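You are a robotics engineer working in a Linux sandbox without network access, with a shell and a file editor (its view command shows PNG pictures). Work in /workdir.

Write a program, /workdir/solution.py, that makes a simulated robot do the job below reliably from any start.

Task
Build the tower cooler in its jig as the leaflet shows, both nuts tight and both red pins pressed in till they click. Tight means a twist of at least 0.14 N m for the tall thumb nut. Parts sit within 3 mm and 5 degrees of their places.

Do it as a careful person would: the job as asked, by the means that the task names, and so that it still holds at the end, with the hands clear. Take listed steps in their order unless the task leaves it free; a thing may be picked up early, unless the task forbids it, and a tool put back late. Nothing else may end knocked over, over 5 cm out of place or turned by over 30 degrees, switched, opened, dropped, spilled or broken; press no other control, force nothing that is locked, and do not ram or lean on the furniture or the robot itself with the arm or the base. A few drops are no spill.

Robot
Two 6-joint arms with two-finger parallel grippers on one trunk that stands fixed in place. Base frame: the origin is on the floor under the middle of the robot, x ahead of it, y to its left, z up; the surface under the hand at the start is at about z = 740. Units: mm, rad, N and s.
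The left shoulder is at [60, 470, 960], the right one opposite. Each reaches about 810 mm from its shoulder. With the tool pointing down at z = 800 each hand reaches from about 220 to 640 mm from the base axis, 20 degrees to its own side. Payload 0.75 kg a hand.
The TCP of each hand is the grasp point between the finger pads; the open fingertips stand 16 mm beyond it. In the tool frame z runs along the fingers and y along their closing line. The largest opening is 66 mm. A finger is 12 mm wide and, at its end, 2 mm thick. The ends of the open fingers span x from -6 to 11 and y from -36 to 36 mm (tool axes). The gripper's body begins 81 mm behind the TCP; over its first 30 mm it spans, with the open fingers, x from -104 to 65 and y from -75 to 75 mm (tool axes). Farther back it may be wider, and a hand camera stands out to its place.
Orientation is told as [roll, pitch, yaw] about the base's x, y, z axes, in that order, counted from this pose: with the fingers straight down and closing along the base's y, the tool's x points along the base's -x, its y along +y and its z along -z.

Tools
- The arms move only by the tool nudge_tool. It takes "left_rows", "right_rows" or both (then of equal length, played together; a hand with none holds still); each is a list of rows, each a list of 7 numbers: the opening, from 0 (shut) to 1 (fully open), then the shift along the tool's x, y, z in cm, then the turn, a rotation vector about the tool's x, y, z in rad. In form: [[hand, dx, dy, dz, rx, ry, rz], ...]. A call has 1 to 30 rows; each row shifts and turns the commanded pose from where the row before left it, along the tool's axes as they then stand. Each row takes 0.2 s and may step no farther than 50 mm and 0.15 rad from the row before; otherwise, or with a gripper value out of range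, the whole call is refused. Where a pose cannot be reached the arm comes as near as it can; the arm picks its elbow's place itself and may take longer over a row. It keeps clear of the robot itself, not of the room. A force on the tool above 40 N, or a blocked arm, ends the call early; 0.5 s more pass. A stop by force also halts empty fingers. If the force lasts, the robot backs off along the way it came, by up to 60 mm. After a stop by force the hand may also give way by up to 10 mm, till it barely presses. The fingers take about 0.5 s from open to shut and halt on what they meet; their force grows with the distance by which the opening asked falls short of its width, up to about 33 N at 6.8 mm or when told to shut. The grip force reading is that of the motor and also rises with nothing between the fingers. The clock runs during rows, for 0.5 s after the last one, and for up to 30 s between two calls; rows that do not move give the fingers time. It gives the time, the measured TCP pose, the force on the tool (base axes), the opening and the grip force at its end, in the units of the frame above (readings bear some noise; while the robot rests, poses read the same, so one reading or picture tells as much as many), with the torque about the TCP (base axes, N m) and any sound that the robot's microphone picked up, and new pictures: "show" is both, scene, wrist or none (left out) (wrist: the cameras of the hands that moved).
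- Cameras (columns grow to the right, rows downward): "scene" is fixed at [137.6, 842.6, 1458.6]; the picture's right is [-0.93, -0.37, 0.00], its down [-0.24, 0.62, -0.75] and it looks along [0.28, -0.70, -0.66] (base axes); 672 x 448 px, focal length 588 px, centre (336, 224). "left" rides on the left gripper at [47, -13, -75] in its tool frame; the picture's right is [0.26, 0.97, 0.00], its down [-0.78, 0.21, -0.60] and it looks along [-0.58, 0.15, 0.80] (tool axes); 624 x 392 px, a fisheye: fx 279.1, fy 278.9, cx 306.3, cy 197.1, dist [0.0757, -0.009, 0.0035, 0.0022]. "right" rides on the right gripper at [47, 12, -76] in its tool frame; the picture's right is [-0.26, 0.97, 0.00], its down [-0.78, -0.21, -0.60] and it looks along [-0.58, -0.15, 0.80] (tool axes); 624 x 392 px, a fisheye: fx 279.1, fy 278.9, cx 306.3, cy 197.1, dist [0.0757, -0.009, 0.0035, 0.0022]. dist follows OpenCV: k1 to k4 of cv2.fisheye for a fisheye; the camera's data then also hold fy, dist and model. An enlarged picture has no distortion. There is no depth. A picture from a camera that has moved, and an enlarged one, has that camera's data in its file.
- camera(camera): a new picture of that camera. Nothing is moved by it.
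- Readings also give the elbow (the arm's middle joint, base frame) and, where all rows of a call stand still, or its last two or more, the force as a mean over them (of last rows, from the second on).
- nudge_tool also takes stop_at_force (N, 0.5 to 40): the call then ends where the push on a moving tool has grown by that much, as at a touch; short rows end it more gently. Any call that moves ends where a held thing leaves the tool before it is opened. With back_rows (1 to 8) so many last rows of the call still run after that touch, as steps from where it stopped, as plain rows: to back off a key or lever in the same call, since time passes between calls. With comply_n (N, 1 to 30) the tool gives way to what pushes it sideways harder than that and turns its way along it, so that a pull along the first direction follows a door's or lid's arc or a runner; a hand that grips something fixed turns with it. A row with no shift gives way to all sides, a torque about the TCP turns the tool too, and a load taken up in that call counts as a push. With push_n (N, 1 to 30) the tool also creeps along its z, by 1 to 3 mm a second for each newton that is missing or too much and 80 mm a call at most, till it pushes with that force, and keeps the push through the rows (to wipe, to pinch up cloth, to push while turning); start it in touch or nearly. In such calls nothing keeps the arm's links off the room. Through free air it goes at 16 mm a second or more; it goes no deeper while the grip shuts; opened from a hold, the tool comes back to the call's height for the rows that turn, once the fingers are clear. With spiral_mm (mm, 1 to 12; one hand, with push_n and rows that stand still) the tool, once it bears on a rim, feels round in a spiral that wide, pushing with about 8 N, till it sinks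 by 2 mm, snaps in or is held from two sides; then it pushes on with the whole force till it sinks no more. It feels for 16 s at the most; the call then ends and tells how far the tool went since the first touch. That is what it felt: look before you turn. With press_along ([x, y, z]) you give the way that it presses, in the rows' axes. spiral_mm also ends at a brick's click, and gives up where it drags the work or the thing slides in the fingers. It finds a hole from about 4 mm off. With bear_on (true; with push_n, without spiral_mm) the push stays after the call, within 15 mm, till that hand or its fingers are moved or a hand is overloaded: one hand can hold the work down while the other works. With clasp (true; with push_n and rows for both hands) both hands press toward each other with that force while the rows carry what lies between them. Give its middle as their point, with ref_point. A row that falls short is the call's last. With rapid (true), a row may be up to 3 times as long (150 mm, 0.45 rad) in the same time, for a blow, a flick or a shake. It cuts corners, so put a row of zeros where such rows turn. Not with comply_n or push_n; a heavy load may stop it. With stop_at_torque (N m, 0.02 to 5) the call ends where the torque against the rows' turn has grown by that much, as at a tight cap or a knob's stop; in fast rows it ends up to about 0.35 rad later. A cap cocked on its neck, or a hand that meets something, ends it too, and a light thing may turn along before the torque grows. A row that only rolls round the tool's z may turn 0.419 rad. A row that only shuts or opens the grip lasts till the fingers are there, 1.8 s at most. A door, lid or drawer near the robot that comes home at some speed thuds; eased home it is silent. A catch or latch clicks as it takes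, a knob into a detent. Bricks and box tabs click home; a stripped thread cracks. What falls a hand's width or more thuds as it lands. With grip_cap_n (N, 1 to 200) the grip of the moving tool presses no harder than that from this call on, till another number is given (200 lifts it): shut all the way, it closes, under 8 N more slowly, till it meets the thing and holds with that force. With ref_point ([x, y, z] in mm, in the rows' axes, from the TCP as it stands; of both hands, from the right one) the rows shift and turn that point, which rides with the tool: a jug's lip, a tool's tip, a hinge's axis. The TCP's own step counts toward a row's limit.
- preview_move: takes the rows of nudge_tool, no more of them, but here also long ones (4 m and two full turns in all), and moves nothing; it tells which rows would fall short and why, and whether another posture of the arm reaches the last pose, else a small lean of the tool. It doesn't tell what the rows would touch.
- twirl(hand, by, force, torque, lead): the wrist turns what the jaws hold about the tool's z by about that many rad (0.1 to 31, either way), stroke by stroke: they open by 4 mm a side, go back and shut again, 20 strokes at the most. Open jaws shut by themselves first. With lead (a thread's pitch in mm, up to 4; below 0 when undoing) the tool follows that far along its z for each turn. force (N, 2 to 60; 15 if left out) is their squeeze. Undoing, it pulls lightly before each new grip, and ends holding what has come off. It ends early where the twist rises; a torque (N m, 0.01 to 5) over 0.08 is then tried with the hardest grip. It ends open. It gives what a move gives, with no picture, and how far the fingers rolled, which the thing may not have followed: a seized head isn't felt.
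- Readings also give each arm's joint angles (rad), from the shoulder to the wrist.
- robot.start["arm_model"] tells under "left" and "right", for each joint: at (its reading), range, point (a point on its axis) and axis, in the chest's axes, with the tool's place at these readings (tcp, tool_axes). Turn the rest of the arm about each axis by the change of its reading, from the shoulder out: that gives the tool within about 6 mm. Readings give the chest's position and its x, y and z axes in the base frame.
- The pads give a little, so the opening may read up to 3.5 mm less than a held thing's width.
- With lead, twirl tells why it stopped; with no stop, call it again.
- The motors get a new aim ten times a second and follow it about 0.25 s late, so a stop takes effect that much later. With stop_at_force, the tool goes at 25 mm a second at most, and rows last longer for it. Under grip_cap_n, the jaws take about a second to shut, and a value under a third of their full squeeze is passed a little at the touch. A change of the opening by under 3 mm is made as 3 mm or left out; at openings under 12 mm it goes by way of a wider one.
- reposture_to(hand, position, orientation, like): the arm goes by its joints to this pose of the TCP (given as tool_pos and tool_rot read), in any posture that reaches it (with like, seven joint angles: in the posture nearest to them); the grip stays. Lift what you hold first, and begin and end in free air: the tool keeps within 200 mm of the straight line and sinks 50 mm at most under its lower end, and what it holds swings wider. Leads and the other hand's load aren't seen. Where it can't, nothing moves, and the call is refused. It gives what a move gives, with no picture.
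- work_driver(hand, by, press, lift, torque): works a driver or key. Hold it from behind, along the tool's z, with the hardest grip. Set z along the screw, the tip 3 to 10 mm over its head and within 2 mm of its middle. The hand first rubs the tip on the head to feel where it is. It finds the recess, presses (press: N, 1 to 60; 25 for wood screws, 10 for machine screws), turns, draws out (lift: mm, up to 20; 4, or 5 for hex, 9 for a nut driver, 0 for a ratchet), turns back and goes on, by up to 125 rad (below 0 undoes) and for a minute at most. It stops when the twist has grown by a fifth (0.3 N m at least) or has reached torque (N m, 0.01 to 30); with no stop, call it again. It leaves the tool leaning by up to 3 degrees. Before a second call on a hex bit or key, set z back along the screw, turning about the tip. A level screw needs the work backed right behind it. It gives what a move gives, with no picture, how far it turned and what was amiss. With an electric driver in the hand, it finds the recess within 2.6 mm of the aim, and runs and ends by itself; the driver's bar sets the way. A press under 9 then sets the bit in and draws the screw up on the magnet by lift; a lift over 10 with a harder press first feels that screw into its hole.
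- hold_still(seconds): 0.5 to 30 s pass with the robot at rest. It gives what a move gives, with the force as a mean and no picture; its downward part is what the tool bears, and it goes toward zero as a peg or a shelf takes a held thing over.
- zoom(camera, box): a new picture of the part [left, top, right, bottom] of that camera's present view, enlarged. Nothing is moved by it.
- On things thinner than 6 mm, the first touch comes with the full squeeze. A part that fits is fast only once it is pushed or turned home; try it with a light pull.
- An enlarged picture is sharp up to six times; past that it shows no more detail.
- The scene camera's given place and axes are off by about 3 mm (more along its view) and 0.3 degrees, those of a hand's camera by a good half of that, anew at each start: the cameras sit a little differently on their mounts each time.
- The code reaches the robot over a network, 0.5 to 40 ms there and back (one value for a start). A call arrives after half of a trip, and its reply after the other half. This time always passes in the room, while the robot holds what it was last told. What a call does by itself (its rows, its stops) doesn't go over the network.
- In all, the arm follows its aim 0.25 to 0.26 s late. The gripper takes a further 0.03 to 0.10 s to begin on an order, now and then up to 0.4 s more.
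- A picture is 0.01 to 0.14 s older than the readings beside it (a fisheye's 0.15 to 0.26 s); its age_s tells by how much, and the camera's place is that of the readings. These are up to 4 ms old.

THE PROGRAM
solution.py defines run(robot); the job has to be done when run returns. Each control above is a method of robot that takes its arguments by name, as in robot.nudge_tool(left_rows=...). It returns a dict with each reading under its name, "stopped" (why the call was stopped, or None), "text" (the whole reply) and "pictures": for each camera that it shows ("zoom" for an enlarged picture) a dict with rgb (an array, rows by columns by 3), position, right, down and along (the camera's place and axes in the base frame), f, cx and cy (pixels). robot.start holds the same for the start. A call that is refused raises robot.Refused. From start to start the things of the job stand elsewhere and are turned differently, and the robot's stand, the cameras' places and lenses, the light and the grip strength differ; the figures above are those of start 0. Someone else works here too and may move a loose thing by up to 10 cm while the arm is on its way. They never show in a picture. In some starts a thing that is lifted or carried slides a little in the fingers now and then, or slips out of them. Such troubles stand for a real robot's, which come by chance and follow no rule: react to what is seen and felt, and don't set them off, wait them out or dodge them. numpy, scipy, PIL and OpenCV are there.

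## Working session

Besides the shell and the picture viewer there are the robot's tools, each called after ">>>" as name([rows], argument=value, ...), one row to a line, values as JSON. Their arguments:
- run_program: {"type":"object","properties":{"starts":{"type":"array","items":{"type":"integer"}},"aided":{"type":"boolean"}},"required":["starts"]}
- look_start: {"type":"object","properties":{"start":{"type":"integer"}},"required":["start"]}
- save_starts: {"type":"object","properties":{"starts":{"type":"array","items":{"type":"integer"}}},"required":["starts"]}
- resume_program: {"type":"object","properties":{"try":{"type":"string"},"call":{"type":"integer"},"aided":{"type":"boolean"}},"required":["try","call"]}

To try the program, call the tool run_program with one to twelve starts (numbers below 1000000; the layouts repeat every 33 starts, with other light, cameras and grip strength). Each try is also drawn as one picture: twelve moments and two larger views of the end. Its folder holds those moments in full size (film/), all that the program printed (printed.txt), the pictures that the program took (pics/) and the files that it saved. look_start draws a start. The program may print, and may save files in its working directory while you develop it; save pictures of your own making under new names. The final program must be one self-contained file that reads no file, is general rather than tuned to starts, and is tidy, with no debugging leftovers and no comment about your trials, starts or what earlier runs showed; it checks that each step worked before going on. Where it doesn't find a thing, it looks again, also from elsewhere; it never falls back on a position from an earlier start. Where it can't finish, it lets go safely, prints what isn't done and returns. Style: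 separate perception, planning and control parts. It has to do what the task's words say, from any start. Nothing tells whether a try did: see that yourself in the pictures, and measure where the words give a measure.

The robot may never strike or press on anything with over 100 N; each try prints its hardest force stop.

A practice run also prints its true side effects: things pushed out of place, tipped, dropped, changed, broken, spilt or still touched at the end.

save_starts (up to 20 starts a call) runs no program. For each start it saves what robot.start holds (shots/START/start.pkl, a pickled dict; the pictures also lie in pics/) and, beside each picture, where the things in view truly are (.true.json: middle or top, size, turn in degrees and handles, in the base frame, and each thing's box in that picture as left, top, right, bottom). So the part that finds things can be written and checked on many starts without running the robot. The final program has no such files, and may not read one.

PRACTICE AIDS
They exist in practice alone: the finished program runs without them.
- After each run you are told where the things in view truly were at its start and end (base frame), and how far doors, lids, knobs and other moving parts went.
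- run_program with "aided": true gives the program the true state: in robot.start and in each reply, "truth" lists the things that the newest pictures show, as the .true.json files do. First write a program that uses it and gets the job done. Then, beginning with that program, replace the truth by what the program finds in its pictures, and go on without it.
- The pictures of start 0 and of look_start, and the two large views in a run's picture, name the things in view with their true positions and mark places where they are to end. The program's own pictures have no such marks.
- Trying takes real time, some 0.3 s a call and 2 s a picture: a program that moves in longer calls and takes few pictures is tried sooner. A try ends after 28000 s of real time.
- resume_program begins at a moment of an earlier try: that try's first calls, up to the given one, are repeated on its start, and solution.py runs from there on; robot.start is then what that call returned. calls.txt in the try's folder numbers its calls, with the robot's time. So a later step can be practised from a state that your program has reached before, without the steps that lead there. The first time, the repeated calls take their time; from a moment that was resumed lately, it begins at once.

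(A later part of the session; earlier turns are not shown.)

```bash
cd /workdir; ls; wc -l src/*.py; cat src/e_x_find.py
```

```text
dev
pics
runs
shots
solution.py
src
src_030
src_031
src_034
src_035
start0
v
   250 src/a_geometry.py
   266 src/b_parts.py
    84 src/c_kinematics.py
   173 src/d_edges.py
   239 src/e_world.py
   374 src/e_x_find.py
   168 src/e_xx_fallen.py
   104 src/e_y_tower.py
   468 src/f_plan.py
   205 src/g_arm.py
   214 src/h_scout.py
   292 src/i_handle.py
   120 src/j_fasten.py
   187 src/k_job.py
  3144 total


# =====================================================================================
# Perception: finding things whose place is not known
# =====================================================================================

class Colours:
    """Sorts a view's pixels by comparing them with the blue of the bare table."""

    def __init__(self, view):
        r, g, b = np.moveaxis(np.log(cv2.GaussianBlur(view.rgb.astype(np.float32), (0, 0), 1.1) + 10), 2, 0)
        blue, green = b - r, g - r
        bluish = (green > 0.25 * blue) & (green < 0.9 * blue + 0.03)
        likely = bluish & (blue > 0.17) & (b > np.log(70))
        hue, light = (np.median(blue[likely]), np.median(b[likely])) if likely.mean() > 0.02 else (0.45, np.log(160))
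        self.light = np.maximum(r, b) - light
        self.warmth = -blue
        self.red = (green < -0.45) & (b - g > 0.4 * green)
        self.tab = (blue > hue + 0.4) & (b - g > 0.36) & (self.light > -0.9)
        self.bare = bluish & (blue > 0.36 * hue) & (self.light > -1.25) & ~self.tab
        self.dark = (self.light < -0.3) & ~self.bare
        self.glare = r > np.log(255)
        self.white = 0.03 + 0.35 * (0.5 - hue)
        self.copper, self.black = (self.warmth > self.white + 0.4) & ~self.red, self.dark & (self.light < -0.8)

    def suit(self, kind, at):
        """Whether the pixels have the colours of this kind of thing."""
        red, dark, warm = self.red[at].mean(), self.dark[at].mean(), (self.warmth[at] > self.white + 0.25).mean()
        if kind is PIN:
            return red > 0.35
        if kind is FAN:
            return dark > 0.2 and self.tab[at].mean() > 0.015
        if kind in (RACK, BLOCK):
            return dark > 0.35 and warm < (0.7 if kind is RACK else 0.4)
        if kind in PLATES:
            return True
        if kind in (BASE, PIPE):
            return warm > 0.1 or self.glare[at].mean() > 0.3
        return red < 0.2 and warm < 0.2 and dark < 0.6


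def silhouette(view, shape, T, grow=0, mask=None):
    """The pixels that the shape covers; T is its pose in the camera's axes."""
    mask = np.zeros(view.rgb.shape[:2], np.uint8) if mask is None else mask
    for corners in shape.hulls:
        seen = carry(T, corners)
        if seen[:, 2].max() > 5:
            outline = cv2.convexHull(np.clip(view.pixels(seen), -2e4, 2e4).round().astype(np.int32))
            cv2.fillConvexPoly(mask, outline, 1)
            if grow:
                cv2.polylines(mask, [outline], True, 1, 2 * grow)
    return mask


def swell(mask, pixels):
    return cv2.dilate(mask, cv2.getStructuringElement(cv2.MORPH_ELLIPSE, (2 * pixels + 1,) * 2))


class Finder:
    """Explains what is not bare table in a view by the shapes of the things that are missing."""

    def __init__(self, world, view):
        self.world, self.view, self.colours = world, view, Colours(view)
        self.fingers = np.zeros(view.rgb.shape[:2], np.uint8)
        for shape, T, _ in view.screens:
            silhouette(view, shape, T, 8, self.fingers)
        bare = cv2.morphologyEx(self.colours.bare.astype(np.uint8) & ~self.fingers, cv2.MORPH_OPEN, np.ones((9, 9)))
        count, labels = cv2.connectedComponents(bare)
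        lit_areas = np.bincount(labels[self.colours.light > -0.55], minlength=count)
        self.open_table = bare & (lit_areas[labels] > 3500)
        self.table, self.tried = np.zeros_like(bare), []
        if self.open_table.any():
            cv2.fillConvexPoly(self.table, cv2.convexHull(cv2.findNonZero(self.open_table)), 1)

    def explained(self, apart=None, kinds=FIXTURES + PARTS):
        mask = self.fingers.copy()
        for thing in self.world.things:
            in_sight = thing.parent is self.view.hand or not isinstance(thing.parent, Hand)
            if thing is not apart and thing.kind in kinds and in_sight:
                silhouette(self.view, thing.shape, self.world.expect(self.view, thing)[0], 4, mask)
        return mask

    def unexplained(self, kind=None):
        """The pixels that show neither the table nor a known thing, or the kind's colour where it should not be."""
        colours = self.colours
        found = ~colours.bare & (self.explained() == 0)
        for tint, kinds in ((colours.red, (PIN,)), (colours.copper, (BASE, PIPE, COPPER_PACK)),
                            (colours.black, (FAN, COVER, RACK, BLOCK))):
            if kind in kinds:
                found |= tint & (self.explained(kinds=(*kinds, LEAFLET)) == 0)
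        return found & (self.table > 0)

    def blobs(self, mask):
        """Each patch of the mask: its pixels and its area in square mm."""
        view, rest = self.view, cv2.morphologyEx(mask.astype(np.uint8), cv2.MORPH_OPEN, np.ones((4, 4)))
        count, labels = cv2.connectedComponents(swell(rest, 3))
        found = []
        for label in range(1, count):
            uv = np.argwhere((labels == label) & (rest > 0))[:, ::-1]
            ray = np.r_[(uv.mean(0) - view.centre) / view.f, 1]
            away = norm(view.on_level(uv.mean(0), TABLE + 10) - view.at[:3, 3])
            area = len(uv) * (away / view.f) ** 2 / norm(ray) ** 3
            if area > 60 and away < 800:
                found.append((uv, area))
        return sorted(found, key=lambda blob: -blob[1])

    def riddles(self, kind):
        """Where on the table something shows that may be of this kind, and how large it is."""
        return [(self.view.on_level(uv.mean(0), TABLE + 8), area) for uv, area in self.blobs(self.unexplained(kind))
                if (self.colours.suit(kind, tuple(uv.T[::-1])) if kind is PIN else area > 150)]

    def judge(self, kind, T, fit, known):
        """How well a fit does by its edges, by what it covers and by what lies around it."""
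        view, colours = self.view, self.colours
        inside = silhouette(view, kind.shape, T)
        shown = (inside > 0) & (known == 0)
        in_view = view.inside(view.pixels(carry(T, kind.shape.cloud))).mean()
        if shown.sum() < max(0.5 * inside.sum(), 30) or in_view < 0.8:
            return 0.0
        around = (swell(inside, 8) > swell(inside, 3)) & (known == 0) & (self.table > 0)
        filled = 1 - colours.bare[shown].mean()
        alone = colours.bare[around].mean() if around.any() else 0.0
        if not colours.suit(kind, shown):
            return 0.0
        return fit.score * min(1.0, filled / 0.7) ** 2 * min(1.0, 0.6 + 0.5 * alone)

    def slid(self, shape, rest, spot, yaw, reach):
        """Slide the shape, turned by yaw, over the table; `reach` counts in the shape's radii."""
        view = self.view
        size = shape.radius * view.f / max(carry(inv(view.at), spot)[2], 50)
        W = pose(rot_z(yaw), spot - rot_z(yaw) @ carry(rest, shape.middle)) @ rest
        _, at, normals = edge_samples(view, shape, inv(view.at) @ W, count=90)
        if len(at) < 12:
            return -1.0, spot, yaw, W
        scale = 2 if size < 45 else 4 if size < 120 else 8
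        slide, score = slide_match(view, at, normals, np.clip(reach * size, 6, 140), scale)
        moved = view.on_level(view.project(spot) + slide, spot[2])
        return score, moved, yaw, shift(*(moved - spot)) @ W

    def guesses(self, kind, rest, uv):
        """The most promising poses of the kind on the patch."""
        shape, upright = kind.shape, abs(rest[2, 2]) > 0.99
        turns = 1 if kind.round and upright else 24 // len(kind.twins) if upright else 24
        points = self.view.on_level(uv[::7], TABLE + carry(rest, shape.middle)[2])
        spot = (np.percentile(points, 10, axis=0) + np.percentile(points, 90, axis=0)) / 2
        reach = max(0.45, 0.5 * np.ptp(points, axis=0).max() / shape.radius - 0.5)
        coarse = [self.slid(shape, rest, spot, rad(15) * k, reach) for k in range(turns)]
        fine = [max((self.slid(shape, rest, at, yaw + rad(more), 0.15) for more in (-5, 0, 5)), key=lambda g: g[0])
                for _, at, yaw, _ in sorted(coarse, key=lambda g: -g[0])[:4]]
        fine.sort(key=lambda g: -g[0])
        return [W for score, _, _, W in fine[:3] if score > max(0.75 * fine[0][0], 0)]

    def best_on(self, uv, area, kinds, known, fallen):
        """The best explanation of a patch: its merit, the kind, its guessed pose and the fit."""
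        view, best = self.view, (0.0, None, None, None)
        patch = np.zeros(known.shape, bool)
        patch[uv[:, 1], uv[:, 0]] = True
        for kind in kinds:
            if not 0.12 < area / kind.shape.radius ** 2 < 8:
                continue
            for rest in kind.rests if fallen else kind.rests[:1]:
                for W in self.guesses(kind, rest, uv):
                    T = inv(view.at) @ W
                    doubt = self.world.camera_doubt(view, T) + on_table(W, 4, 8)
                    others = self.world.in_front(view, kind.shape, T)
                    fit, reach = Fit(T), max(6, 0.15 * kind.shape.radius * view.f / T[2, 3])
                    for _ in range(3 if kind is JIG else 1):
                        fit = fit_edges(view, kind.shape, fit.T, doubt, others, reach)
                    merit = self.judge(kind, fit.T, fit, known)
                    covered = silhouette(view, kind.shape, fit.T, 3)[patch].mean()
                    merit *= min(1.0, 0.45 + 0.7 * covered)
                    if merit > best[0]:
                        best = merit, kind, W, fit
        return best

    def search(self, wanted, fallen=False):
        """Go through the patches not yet tried, the largest first, and yield the best match of each."""
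        while wanted():
            self.world.aim_view(self.view)
            known = self.explained()
            fresh = [(uv, area) for uv, area in self.blobs(self.unexplained()) if not any(
                norm(uv.mean(0) - at) < 6 and 0.8 < area / size < 1.25 and set(wanted()) <= kinds
                for at, size, kinds in self.tried)]
            if not fresh:
                return
            uv, area = fresh[0]
            self.tried.append((uv.mean(0), area, set(wanted())))
            merit, kind, W, fit = self.best_on(uv, area, wanted(), known, fallen)
            if kind and merit > 0.15: debug('blob', uv.mean(0).round(), round(area), kind, round(merit, 2), round(fit.score, 2), W[:2, 3].round())
            if merit > (0.55 if kind is JIG else 0.5 if kind in PLATES else 0.33):
                yield merit, kind, W, fit

    def shown(self, shape, W, apart=None):
        """The pixels that the shape would cover and nothing else explains; None if too little of it would show."""
        self.world.aim_view(self.view)
        T = inv(self.view.at) @ W
        seen = carry(T, shape.cloud[::5])
        if seen[:, 2].min() < 30 or self.view.inside(self.view.pixels(seen)).mean() < 0.7:
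            return None
        inside = silhouette(self.view, shape, T) > 0
        shown = inside & (self.explained(apart) == 0)
        return shown if shown.sum() > max(0.5 * inside.sum(), 30) else None

    def bareness(self, shape, W, apart=None):
        """How much of what the shape would cover shows bare table; None if too little of it would show."""
        shown = self.shown(shape, W, apart)
        return None if shown is None else self.colours.bare[shown].mean()

    def note_tint(self, thing):
        shown, colours = self.shown(thing.shape, thing.T, thing), self.colours
        if shown is not None:
            warmth = np.percentile(colours.warmth[shown], 70) - colours.white
            thing.tints.append((np.median(colours.light[shown]), warmth))

    def afresh(self, thing, fallen=False):
        """The first match of the thing's kind as if the thing were not known: its pose on the table and the fit."""
        self.world.things.remove(thing)
        match = next(self.search(lambda: [thing.kind], fallen), None)
        self.world.things.append(thing)
        return match[2:] if match else (None, None)

    def rejoin(self, thing):
        """Find a known thing that a badly known camera shows far from where it is expected."""
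        world, view, fit = self.world, self.view, self.afresh(thing)[1]
        if fit:
            expected = world.expect(view, thing)[0]
            start = min((fit.T @ twin for twin in thing.kind.twins), key=lambda T: norm(gap(expected, T)[3:]))
            world.accept(view, thing, world.match(view, thing, start=start, most=6))
        return fit is not None

    def reconsider(self, thing, known):
        """From afar, small parts look much the same either way round. If this view shows
        the thing lying otherwise than in the known fit, enter that; gives whether it does."""
        W, fit = self.afresh(thing, True)
        debug("second opinion", round(known.score, 2), fit and (round(fit.score, 2), np.degrees(np.arccos(min(fit.T[:3, 2] @ known.T[:3, 2], 1))).round(), round(norm(fit.T[:3, 3] - known.T[:3, 3]))))
        if fit is None or fit.score < known.score + 0.03 or fit.T[:3, 2] @ known.T[:3, 2] > np.cos(rad(25)):
            return False
        self.world.accept(self.view, self.world.put(thing, W, on_table(W, 50, 30)), fit)
        return True


PIPE_IN_SLOT = spread((0.7, 0.4, 0.2), (0.4, 1.2, 1.0))


def add_missing(world, finders, kinds, fallen=False):
    """Add the missing things of these kinds: clear matches at once, then the best of the doubtful ones.

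    Every plate is first taken for an aluminium pack."""
    def wanted():
        groups = [PLATES if kind in PLATES else (kind,) for kind in kinds if kind not in (COPPER_PACK, COVER)]
        return [group[len(group) // 2] for group in groups
                if sum(kind.count - len(world.all(kind)) for kind in group) > 0]

    def add(finder, kind, W, fit):
        thing = world.put(Thing(kind, W), W, on_table(W, 50, 30))
        world.accept(finder.view, thing, fit)
        if kind is RACK:
            for x in RACK_PLACES:
                world.put(Thing(PIPE, pose()), shift(x, 0, 4), PIPE_IN_SLOT, thing)
        for other in finders:
            if other is not finder and other.bareness(kind.shape, thing.T, thing) is not None:
                world.observe(other.view, thing, 0.5)

    def stands(finder, kind, W):
        if kind not in wanted() or finder.bareness(kind.shape, W) is None:
            return False
        return all((other.bareness(kind.shape, W) or 0) < 0.8 for other in finders)

    doubtful = []
    while True:
        for finder in finders:
            for merit, *match in finder.search(wanted, fallen):
                if merit > 0.6:
                    add(finder, *match)
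                else:
                    doubtful.append((merit, finder, *match))
        doubtful.sort(key=lambda entry: entry[0])
        while doubtful and not stands(*doubtful[-1][1:4]):
            doubtful.pop()
        if not doubtful:
            return
        add(*doubtful.pop()[1:])


def sort_plates(world, finders):
    """Tell the loose plates apart by their colours in all views so far: in a single one they may glare or be shaded.

    It takes a clear look to count more plates of a kind than there should be."""
    looks = {COPPER_PACK: (-0.1, 0.4), ALUMINIUM_PACK: (0, -0.05), COVER: (-1, 0)}
    loose = [thing for thing in world.things if thing.kind in PLATES and thing.parent is None]
    kinds = [kind for kind in PLATES for _ in range(kind.count - sum(thing not in loose for thing in world.all(kind)))]
    costs = np.tile([0.0] * len(kinds) + [0.7] * 3 * len(loose), (len(loose), 1))
    kinds += PLATES * len(loose)
    for thing, row in zip(loose, costs):
        for finder in finders:
            finder.note_tint(thing)
        light, warmth = np.transpose(thing.tints or [looks[thing.kind]])
        look = np.array([np.clip(light, -1, 0).mean(), min(np.percentile(warmth, 75), 0.4)])
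        row += [norm((look - looks[kind]) * (1, 2.5)) ** 2 for kind in kinds]
    for thing, index in zip(loose, linear_sum_assignment(costs)[1]):
        if thing.kind is not kinds[index]: debug("plate", thing.T[:2, 3].round(), thing.kind, "->", kinds[index], np.round(np.array(thing.tints, float), 1).tolist())
        thing.kind = kinds[index]


def add_pipes_in_rack(world, finders):
    """Add the missing pipes that a view shows in the rack's free slots."""
    for rack, x, finder in itertools.product(world.all(RACK), RACK_PLACES, finders):
        taken = [pipe.where()[:3, 3] for pipe in world.all(PIPE)]
        if len(taken) < PIPE.count and all(norm(place - carry(rack.T, (x, 0, 4))) > 15 for place in taken):
            pipe = world.put(Thing(PIPE, pose()), shift(x, 0, 4), PIPE_IN_SLOT, rack)
            fit = world.observe(finder.view, pipe, 0.5)
            if fit.score < 0.5 or fit.samples < 100:
                world.forget(pipe)


class TableMap:
    """A chart of where the bare table has been seen, and where something else."""

    CELL, CORNER, SIZE = 5.0, np.array([100.0, -900.0]), (190, 360)

    def __init__(self):
        self.bare, self.seen, self.inland = np.zeros(self.SIZE, bool), np.zeros(self.SIZE, bool), np.zeros(self.SIZE)
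        grid = np.indices(self.SIZE) * self.CELL + self.CORNER[:, None, None]
        self.points = np.dstack([*grid, np.full(self.SIZE, TABLE)])

    def add(self, finder):
        view = finder.view
        seen = carry(inv(view.at), self.points)
        uv = view.pixels(seen)
        shown = view.inside(uv) & (seen[..., 2] > 50) & (view.at[2, 3] - TABLE > 0.5 * np.linalg.norm(seen, axis=2))
        col, row = uv[shown].round().astype(int).T
        self.bare[shown] |= finder.open_table[row, col] > 0
        self.seen[shown] |= finder.fingers[row, col] == 0
        self.find_rim()

    def signs(self):
        """For each cell 1 if it has been seen bare, -1 if it has only shown something else, else 0."""
        return (self.bare * 1.0 - (self.seen & ~self.bare)).astype(np.float32)

    def find_rim(self):
        """Work out for each cell how far it lies inside the table's rim; the near edge runs across the chart."""
        top, signs = np.zeros(self.SIZE, np.uint8), self.signs()
        bare = cv2.morphologyEx(self.bare.astype(np.uint8), cv2.MORPH_OPEN, np.ones((7, 7)))
        bare[:np.cumsum(signs[:self.SIZE[0] // 3].sum(1)).argmin()] = 0
        if bare.any():
            cv2.fillConvexPoly(top, cv2.convexHull(cv2.findNonZero(bare)), 1)
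        self.inland = cv2.distanceTransform(top, cv2.DIST_L2, 3) * self.CELL

    def cells(self, points):
        cells = ((points[..., :2] - self.CORNER) / self.CELL).round().astype(int)
        return tuple(np.clip(cells, 0, np.array(self.SIZE) - 1).T)

    def carries(self, points, margin=14):
        """Whether the points lie that far inside the table's rim."""
        return self.inland[self.cells(points)].min() > margin

    def brink(self, points):
        """The cost of handling a part at each point, from which it might fall over the rim if it slipped."""
        return (np.maximum(80 - self.inland[self.cells(points)].T, 0) / 30) ** 2

    def leaflet(self):
        """The pose of a wide board's foot, with bare table before and beside it, or None."""
        x, y = np.indices((61, 121)) * self.CELL - np.array([150.0, 300.0])[:, None, None]
        best = 0.0, None
        for yaw in rad(np.arange(-30, 31, 1.5)):
            behind, beside = x * np.cos(yaw) + y * np.sin(yaw), np.abs(y * np.cos(yaw) - x * np.sin(yaw))
            board = (behind > 0) & (behind < 50) & (beside < 211)
            mask = (((behind > -30) & (behind < 25) & (beside < 250) & ~board) * 1.0 - board).astype(np.float32)
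            score = cv2.filter2D(self.signs(), -1, mask, borderType=cv2.BORDER_CONSTANT) / np.abs(mask).sum()
            cell = np.unravel_index(score.argmax(), self.SIZE)
            if score[cell] > best[0]:
                best = score[cell], pose(rot_z(yaw), self.points[cell])
        debug('leaflet', best[0])
        return best[1] if best[0] > 0.7 else None
```

```bash
cd /workdir; cat src/j_fasten.py
```

```text
# =====================================================================================
# Control: turning the nuts and pressing the pins
# =====================================================================================

class Thread:
    """How far a nut still has to go, and the twists (N m) that it has shown.

    The pads of a leaning hand rub on a free nut too, so only what goes beyond that counts."""

    PITCH, BEARING, FREE_RUNNING = 1.0, 0.15, 0.07

    def __init__(self, to_go):
        self.to_go, self.running, self.bearing = to_go, [], []

    def rubbing(self, lean):
        if len(self.running) < 3:
            return 0.35 * np.sin(lean)
        return min(np.median(self.running[-40:]), 0.04 + 0.45 * np.sin(lean))

    def twist(self):
        """The twist that two sweeps have shown."""
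        return sorted(self.bearing)[-2] if len(self.bearing) > 1 else 0.0

    def is_tight(self):
        """Whether the twist is over the 0.14 N m asked for; at first a good deal more is tried for."""
        return self.twist() >= np.interp(len(self.bearing), (2, 14, 50), (0.22, 0.17, 0.145))


def wring(arm, thread, T, span):
    """Turn a nut from T till it is tight or the fingers come off it: by long strokes till it bears,
    then by sweeps of a few degrees, in which the pads do not creep and the twist can be read."""
    def squeeze_and_roll(opening, start, end, **options):
        if arm.hand.width < NUT_HEAD - 9:
            return 0.0
        stopped = arm.roll(opening, end, **options)["stopped"]
        debug("wrung", round(thread.to_go, 2), round(np.degrees(end - start)), round(arm.twist(), 3), arm.hand.width, arm.reply[arm.name + "_grasp_force"], arm.force(), bool(stopped))
        if stopped or arm.hand.width < NUT_HEAD - 9:
            return 0.11
        thread.to_go -= thread.PITCH * 0.95 * np.cos(lean) * (end - start) / (2 * np.pi)
        return (arm.twist() - thread.rubbing(lean)) * (1 + 0.6 * np.sin(lean))

    wide, lean, doubt, first = NUT_HEAD + 6, lean_of(T), len(thread.bearing[:2]), thread.to_go
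    arm.poise(T)
    for dry in range(8):
        arm.roll(wide, (-1) ** dry * min(span / 2, rad(20)))
        if arm.centre(T) < 1.5 and dry > 1:
            break
    while (not thread.is_tight() and arm.hand.width > NUT_HEAD - 9
           and thread.to_go > min(first, 0) - 3 and len(thread.bearing) < 90):
        sweeps = len(thread.bearing)
        short = doubt and (span > rad(35) or sweeps % 3 == 2)
        start = rad((-12, 0, -6)[sweeps % 3]) if short else -span / 2
        arm.roll(wide, start)
        arm.centre(T @ shift(z=1.5 * (sweeps > 12)))
        if short:
            twist = max(squeeze_and_roll(0.0, start + angle, start + angle + rad(4)) for angle in rad([0, 4, 8]))
        else:
            opening = NUT_HEAD - 4.5 if thread.to_go > first - 1 > 3 else 0.0
            limit = thread.BEARING * (1 + bool(doubt)) + thread.rubbing(lean)
            twist = squeeze_and_roll(opening, start, span / 2, stop_at_torque=limit)
        if doubt:
            doubt = 2 if twist > thread.FREE_RUNNING else doubt - 1
            thread.bearing = thread.bearing + [twist] if doubt or thread.to_go < 0.5 else []
        elif twist > 0.1 or arm.hand.width < NUT_HEAD - 3 or thread.to_go < -1.2:
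            doubt = 1
        else:
            thread.running.append(arm.twist())
    arm.roll(wide, 0.0)
    debug("twists", round(thread.to_go, 2), round(thread.rubbing(lean), 2), np.round(thread.bearing, 2))


def turn_nut(handler, seat, thread):
    """Set the fingers round the nut, turn it till it feels tight, and take them off again."""
    world, jig, nut = handler.world, handler.jig, handler.tower.parts[seat]
    hand, tools = best_stroke(world, nut, (jig.T @ seat.home)[:3, 3])
    if hand is None:
        raise Stuck("there is no room to turn a nut")
    span = rad(5) * (len(tools) - 1)
    middle, arm = inv(jig.T) @ tools[0] @ pose(rot_z(span / 2)), handler.scout.call(hand)
    debug("screw", hand.name, np.degrees(span), np.degrees(lean_of(middle)))
    arm.opening = NUT_HEAD + 6
    arm.travel(Room(world), arm.chain.joints(jig.T @ middle @ shift(z=-38)))
    for _ in range(6):
        handler.see_closely(arm, nut)
        T = jig.T @ shift(*np.clip((nut.T - nut.home)[:2, 3], -1, 1)) @ middle
        for back in (26, 18, 11, 6, 2, 0):
            arm.ease(T @ shift(z=-back), back < 18)
        wring(arm, thread, T, min(span, rad(120)))
        arm.line(T @ shift(z=-38), 60, rest=1)
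        if thread.is_tight():
            return
    raise Mishap("the nut has not become tight")


def screw_down(handler, seat):
    """Tighten the nut that stands on its stud, and see from the side that it has come down."""
    nut = handler.tower.parts[seat]
    nut.thread = nut.thread or Thread(seat.travel)
    for allowed in (1.3, 2.5, 4.0):
        turn_nut(handler, seat, nut.thread)
        handler.inspect(seat, aslant=rad(48))
        debug("nut height", handler.tower.height(seat))
        if handler.tower.height(seat) < allowed:
            print(f"the nut is tight, with a twist of {nut.thread.twist():.2f} N m")
            return
        nut.thread.to_go, nut.thread.bearing = handler.tower.height(seat), []
    raise Mishap("the nut has not come down")


def press_home(handler, seat):
    """Press the pin that stands in its hole till it clicks, and see that it is down."""
    if not any(arm.clicks for arm in handler.scout.arms):
        handler.poke(seat, (8, 14, 20, 25, 29, 33))
    if not any(arm.clicks for arm in handler.scout.arms):
        raise Mishap("the pin has not clicked")
    if not handler.inspect(seat) and handler.tower.height(seat) > 4.5:
        raise Mishap("the pin has not gone down")
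    print("the pin has clicked")
```

```bash
cd /workdir; cat src/g_arm.py
```

```text
# =====================================================================================
# Control: moving one arm and taking its pictures
# =====================================================================================

class Arm:
    """Drives one hand by rows.

    A soft joint trails its command by an amount that hangs on the way it last moved, its
    `heading`. That amount is added to every command; `trim` learns what the model lacks."""

    STIFFNESS = np.array([100.0, 550, 450, 25, 70, 25])
    LEARNING = np.array([0.55, 0.35, 0.45, 0.5, 0.45, 0.5])

    def __init__(self, robot, world, hand):
        self.robot, self.world, self.hand, self.chain, self.name = robot, world, hand, hand.chain, hand.name
        self.opening, self.reply = FULL_OPENING, robot.start
        self.goal = self.turning_point = self.command = hand.reading
        self.heading, self.trim = np.ones(6), np.zeros((2, 6))
        self.parked, self.gripped, self.clicks = False, None, 0

    def take(self, reply):
        self.reply = reply
        self.clicks += any(sound in str(reply.get("heard")) for sound in ("snap", "click"))
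        for hand in self.world.hands:
            hand.read(reply)
        self.world.moved(self.hand, self.hand.reading)
        return reply

    def holds(self):
        """Whether the shut fingers still stand as far apart as when they gripped."""
        return self.opening == 0 and self.gripped is not None and self.hand.width > max(self.gripped - 2.5, 1.5)

    def band(self, reading):
        """How far the command has to lead each joint to move it back, and to move it ahead."""
        _, T, axes, points = self.chain.links(reading)
        weight = 1.6 + (points[2] - points[1] + T[:3, 3] - points[3]) @ np.cross(axes[1], UP) / 208
        return self.trim + rad([[-0.12, -weight, -0.6, -0.1, -0.2, -0.15],
                                [0.12, -0.12 * weight, -0.1, 0.1, 0.12, 0.15]])

    def trailing(self, reading):
        back, ahead = self.band(reading)
        return np.where(self.heading > 0, ahead, back)

    def command_for(self, reading):
        """The command that brings the joints on from the last goal to these readings."""
        travel = (reading - self.turning_point) * self.heading
        self.heading = np.where(travel < -rad(0.06), -self.heading, self.heading)
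        self.turning_point = np.where((travel > 0) | (travel < -rad(0.06)), reading, self.turning_point)
        self.trim *= np.exp(-np.abs(reading - self.goal) * (3, 0.7, 1.5, 3, 3, 3))
        self.goal = reading
        return reading + self.trailing(reading)

    def reposture(self, reading):
        """Go by the joints to these readings; that also makes the commanded pose known again."""
        command = self.command_for(reading)
        T = self.chain.pose(command)
        turn = Rotation.from_matrix(T[:3, :3] @ POINTING_DOWN).as_euler("xyz")
        self.take(self.robot.reposture_to(hand=self.name, position=T[:3, 3].tolist(), orientation=turn.tolist(),
                                          like=np.insert(command, 2, 0).tolist()))
        self.command = command

    def rows_to(self, commands):
        """Rows through the commands, split where a step would be too long."""
        rows, aim = [], self.chain.pose(self.command)
        for self.command in commands:
            start, end = aim, self.chain.pose(self.command)
            change = gap(start, end)
            longest = 0.148 if np.abs(change[:5]).max() > 1e-9 else 0.4
            parts = int(max(norm(change[:3]) / 49, norm(change[3:]) / longest)) + 1
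            for part in range(1, parts + 1):
                row, aim = gap(aim, start @ step(change * part / parts)), start @ step(change * part / parts)
                rows.append([self.opening / FULL_OPENING, *(row[:3] / 10).tolist(), *row[3:].tolist()])
        return rows

    def play(self, rows, **options):
        """Play the rows. A stop that the options do not ask for, a pose out of reach or a lost load is a mishap."""
        load = self.hand.load if self.holds() else None
        for first in range(0, len(rows), 30):
            reply = self.take(self.robot.nudge_tool(**{self.name + "_rows": rows[first:first + 30]}, **options))
            debug_arm(self)
            stop = reply["stopped"] or ("out of reach" if "out of reach" in reply["text"] else "")
            if stop:
                self.trim[:] = 0
                self.reposture(self.hand.reading)
            if load and (not self.holds() or "left the tool" in stop):
                self.gripped = None
                raise Mishap(f"the {load.kind} slipped out of the {self.name} hand")
            if stop and not ("stop_at_torque" in options and ("torque" in stop or "left the tool" in stop)):
                raise Mishap(f"the {self.name} arm was stopped: {stop}")
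        return reply

    def send(self, commands):
        return self.play(self.rows_to(commands))

    def follow(self, path, speed=200.0, rest=0):
        """Move along true joint angles at this speed (mm/s), more slowly near both ends."""
        self.parked = False
        path = np.array([self.goal] + [q - self.hand.error() for q in path])
        tools = [self.chain.pose(q) for q in path]
        steps = [gap(A, B) for A, B in zip(tools, tools[1:])]
        run = np.r_[0, np.cumsum([max(norm(s[:3]), 300 * norm(s[3:])) + 1e-6 for s in steps])]
        pace = np.minimum(0.2 * speed, 14 + 0.6 * np.minimum(run, run[-1] - run))
        time = np.r_[0, np.cumsum(np.diff(run) * 2 / (pace[1:] + pace[:-1]))]
        marks = np.linspace(0, time[-1], int(time[-1] + 0.8) + 1 + (time[-1] < 0.2))[1:]
        commands = [self.command_for(np.array([np.interp(mark, time, joint) for joint in path.T])) for mark in marks]
        return self.send(commands + commands[-1:] * rest)

    def planned(self):
        """The true joint angles that the arm was last sent to."""
        return self.goal + self.hand.error()

    def line(self, T, speed=100.0, rest=0):
        return self.follow(straight(self.chain, self.chain.pose(self.planned()), T), speed, rest)

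    def travel(self, room, q, rest=1):
        opening = self.hand.width if self.hand.load else max(self.opening, self.hand.width)
        return self.follow(route(room, self.hand, self.planned(), q, opening), 200.0, rest)

    def force(self):
        return np.array(self.reply[self.name + "_force"])

    def ease(self, T, learn=True):
        """One short step to T, making up for part of what the last one fell short by; gives the upward force."""
        if learn:
            self.trim[(self.heading > 0).astype(int), np.arange(6)] += self.LEARNING * (self.goal - self.hand.reading)
        self.send([self.command_for(self.chain.joints(T) - self.hand.error())])
        debug("  eased", self.hand.where()[:3, 3] - T[:3, 3], self.force()[2])
        return self.force()[2]

    def give(self, T, force):
        """How far the joints give way when the tool at T pushes with this force (base axes)."""
        return self.chain.slopes(self.chain.joints(T))[:3].T @ (force @ T[:3, :3]) / 1000 / self.STIFFNESS

    def press(self, poses, forces):
        """Go through poses that the tool is about at, and push with these forces."""
        commands = []
        for T, force in zip(poses, forces):
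            self.goal = self.turning_point = self.chain.joints(T) - self.hand.error()
            commands.append(self.goal + self.trailing(self.goal) + self.give(T, force))
        return self.send(commands)

    def wipe(self, start, pull, push):
        """Keep pushing down with this force while the tool is shifted against friction."""
        tools = [shift(*(pull * part)) @ start for part in np.linspace(0, 1, int(norm(pull) / 7) + 3)]
        force = push * (0.1 * unit(pull) - UP)
        self.goal = self.turning_point = self.chain.joints(start) - self.hand.error()
        self.send([self.command_for(self.chain.joints(T) - self.hand.error()) + self.give(T, force) for T in tools])

    def set_opening(self, opening, rows=1):
        self.opening, self.gripped = float(np.clip(opening, 0, FULL_OPENING)), None
        self.send([self.command] * rows)
        self.gripped = self.hand.width

    def poise(self, T):
        """Tell each joint the middle of its friction at T, where rolling and gripping do not make it creep."""
        self.goal = self.turning_point = self.chain.joints(T) - self.hand.error()
        self.trim[:] = 0
        self.poised, self.drift = self.goal + self.band(self.goal).mean(0), np.zeros(6)

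    def centre(self, T):
        """While poised, let the joints with little friction make up for part of the miss; gives that miss."""
        now, light = self.hand.where(), [0, 2, 3, 4]
        miss = carry(inv(now), carry(T, (0, 0, FINGER_TIP))) - (0, 0, FINGER_TIP)
        slopes = (adjoint(shift(z=-FINGER_TIP)) @ self.chain.slopes(self.hand.joints()))[:3, light]
        self.drift[light] = np.clip(self.drift[light] + 0.4 * np.linalg.pinv(slopes) @ miss, -rad(2), rad(2))
        debug("  centre", miss, np.degrees(self.drift), np.degrees(self.hand.reading - self.command))
        return norm(miss)

    def roll(self, opening, angle, **options):
        """While poised, set the opening and then roll to this angle; gives the reply."""
        aim = self.poised + self.drift + (0, 0, 0, 0, 0, self.chain.side * angle)
        start = np.r_[aim[:5], self.command[5]]
        rows = self.rows_to([start]) if (start != self.command).any() else []
        if opening != self.opening:
            self.opening = opening
            rows += self.rows_to([start])
        self.goal = self.turning_point = np.r_[self.goal[:5], aim[5]]
        parts = int(abs(aim[5] - start[5]) / 0.22) + 1 if options else 1
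        return self.play(rows + self.rows_to(np.linspace(start, aim, parts + 1)[1:]), **options)

    def twist(self):
        """The torque against a clockwise roll."""
        return -float(np.array(self.reply[self.name + "_torque"]) @ read_pose(self.reply, self.name)[:3, 2])

    def look(self, point, radius):
        """An enlarged picture of what lies within the radius of the point."""
        hand, lens = self.hand, self.hand.lens
        seen = carry(inv(hand.where() @ hand.mount.T), point)
        depth = max(seen[2], 0.4 * norm(seen))
        half = float(np.clip(radius * norm(seen) / depth ** 2, 0.17, 0.9))
        rays = np.clip(seen[:2] / depth, half - 2, 2 - half) + half * np.array([[-1, 0], [1, 0], [0, -0.3], [0, 0.3]])
        K = np.array([[lens["f"], 0, lens["cx"]], [0, lens["fy"], lens["cy"]], [0, 0, 1.0]])
        uv = cv2.fisheye.distortPoints(rays[None], K, np.array(lens["dist"], float))[0]
        height, width = lens["rgb"].shape[:2]
        top = float(np.clip(uv[2, 1], 0, height - 12))
        box = [max(uv[0, 0], 0.0), top, min(uv[1, 0], width), np.clip(uv[3, 1], top + 12, height)]
        picture = self.robot.zoom(camera=self.name, box=[float(v) for v in box])["pictures"]["zoom"]
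        view = View(picture, None)
        view.hand, view.reading = hand, self.chain.joints(camera_pose(picture) @ inv(hand.given_mount))
        view.screens = [(shape, inv(hand.mount.T) @ T, 2.0) for shape, T in fingers_at(hand.width)]
        hand.reading = view.reading
        self.world.aim_view(view)
        return view
```

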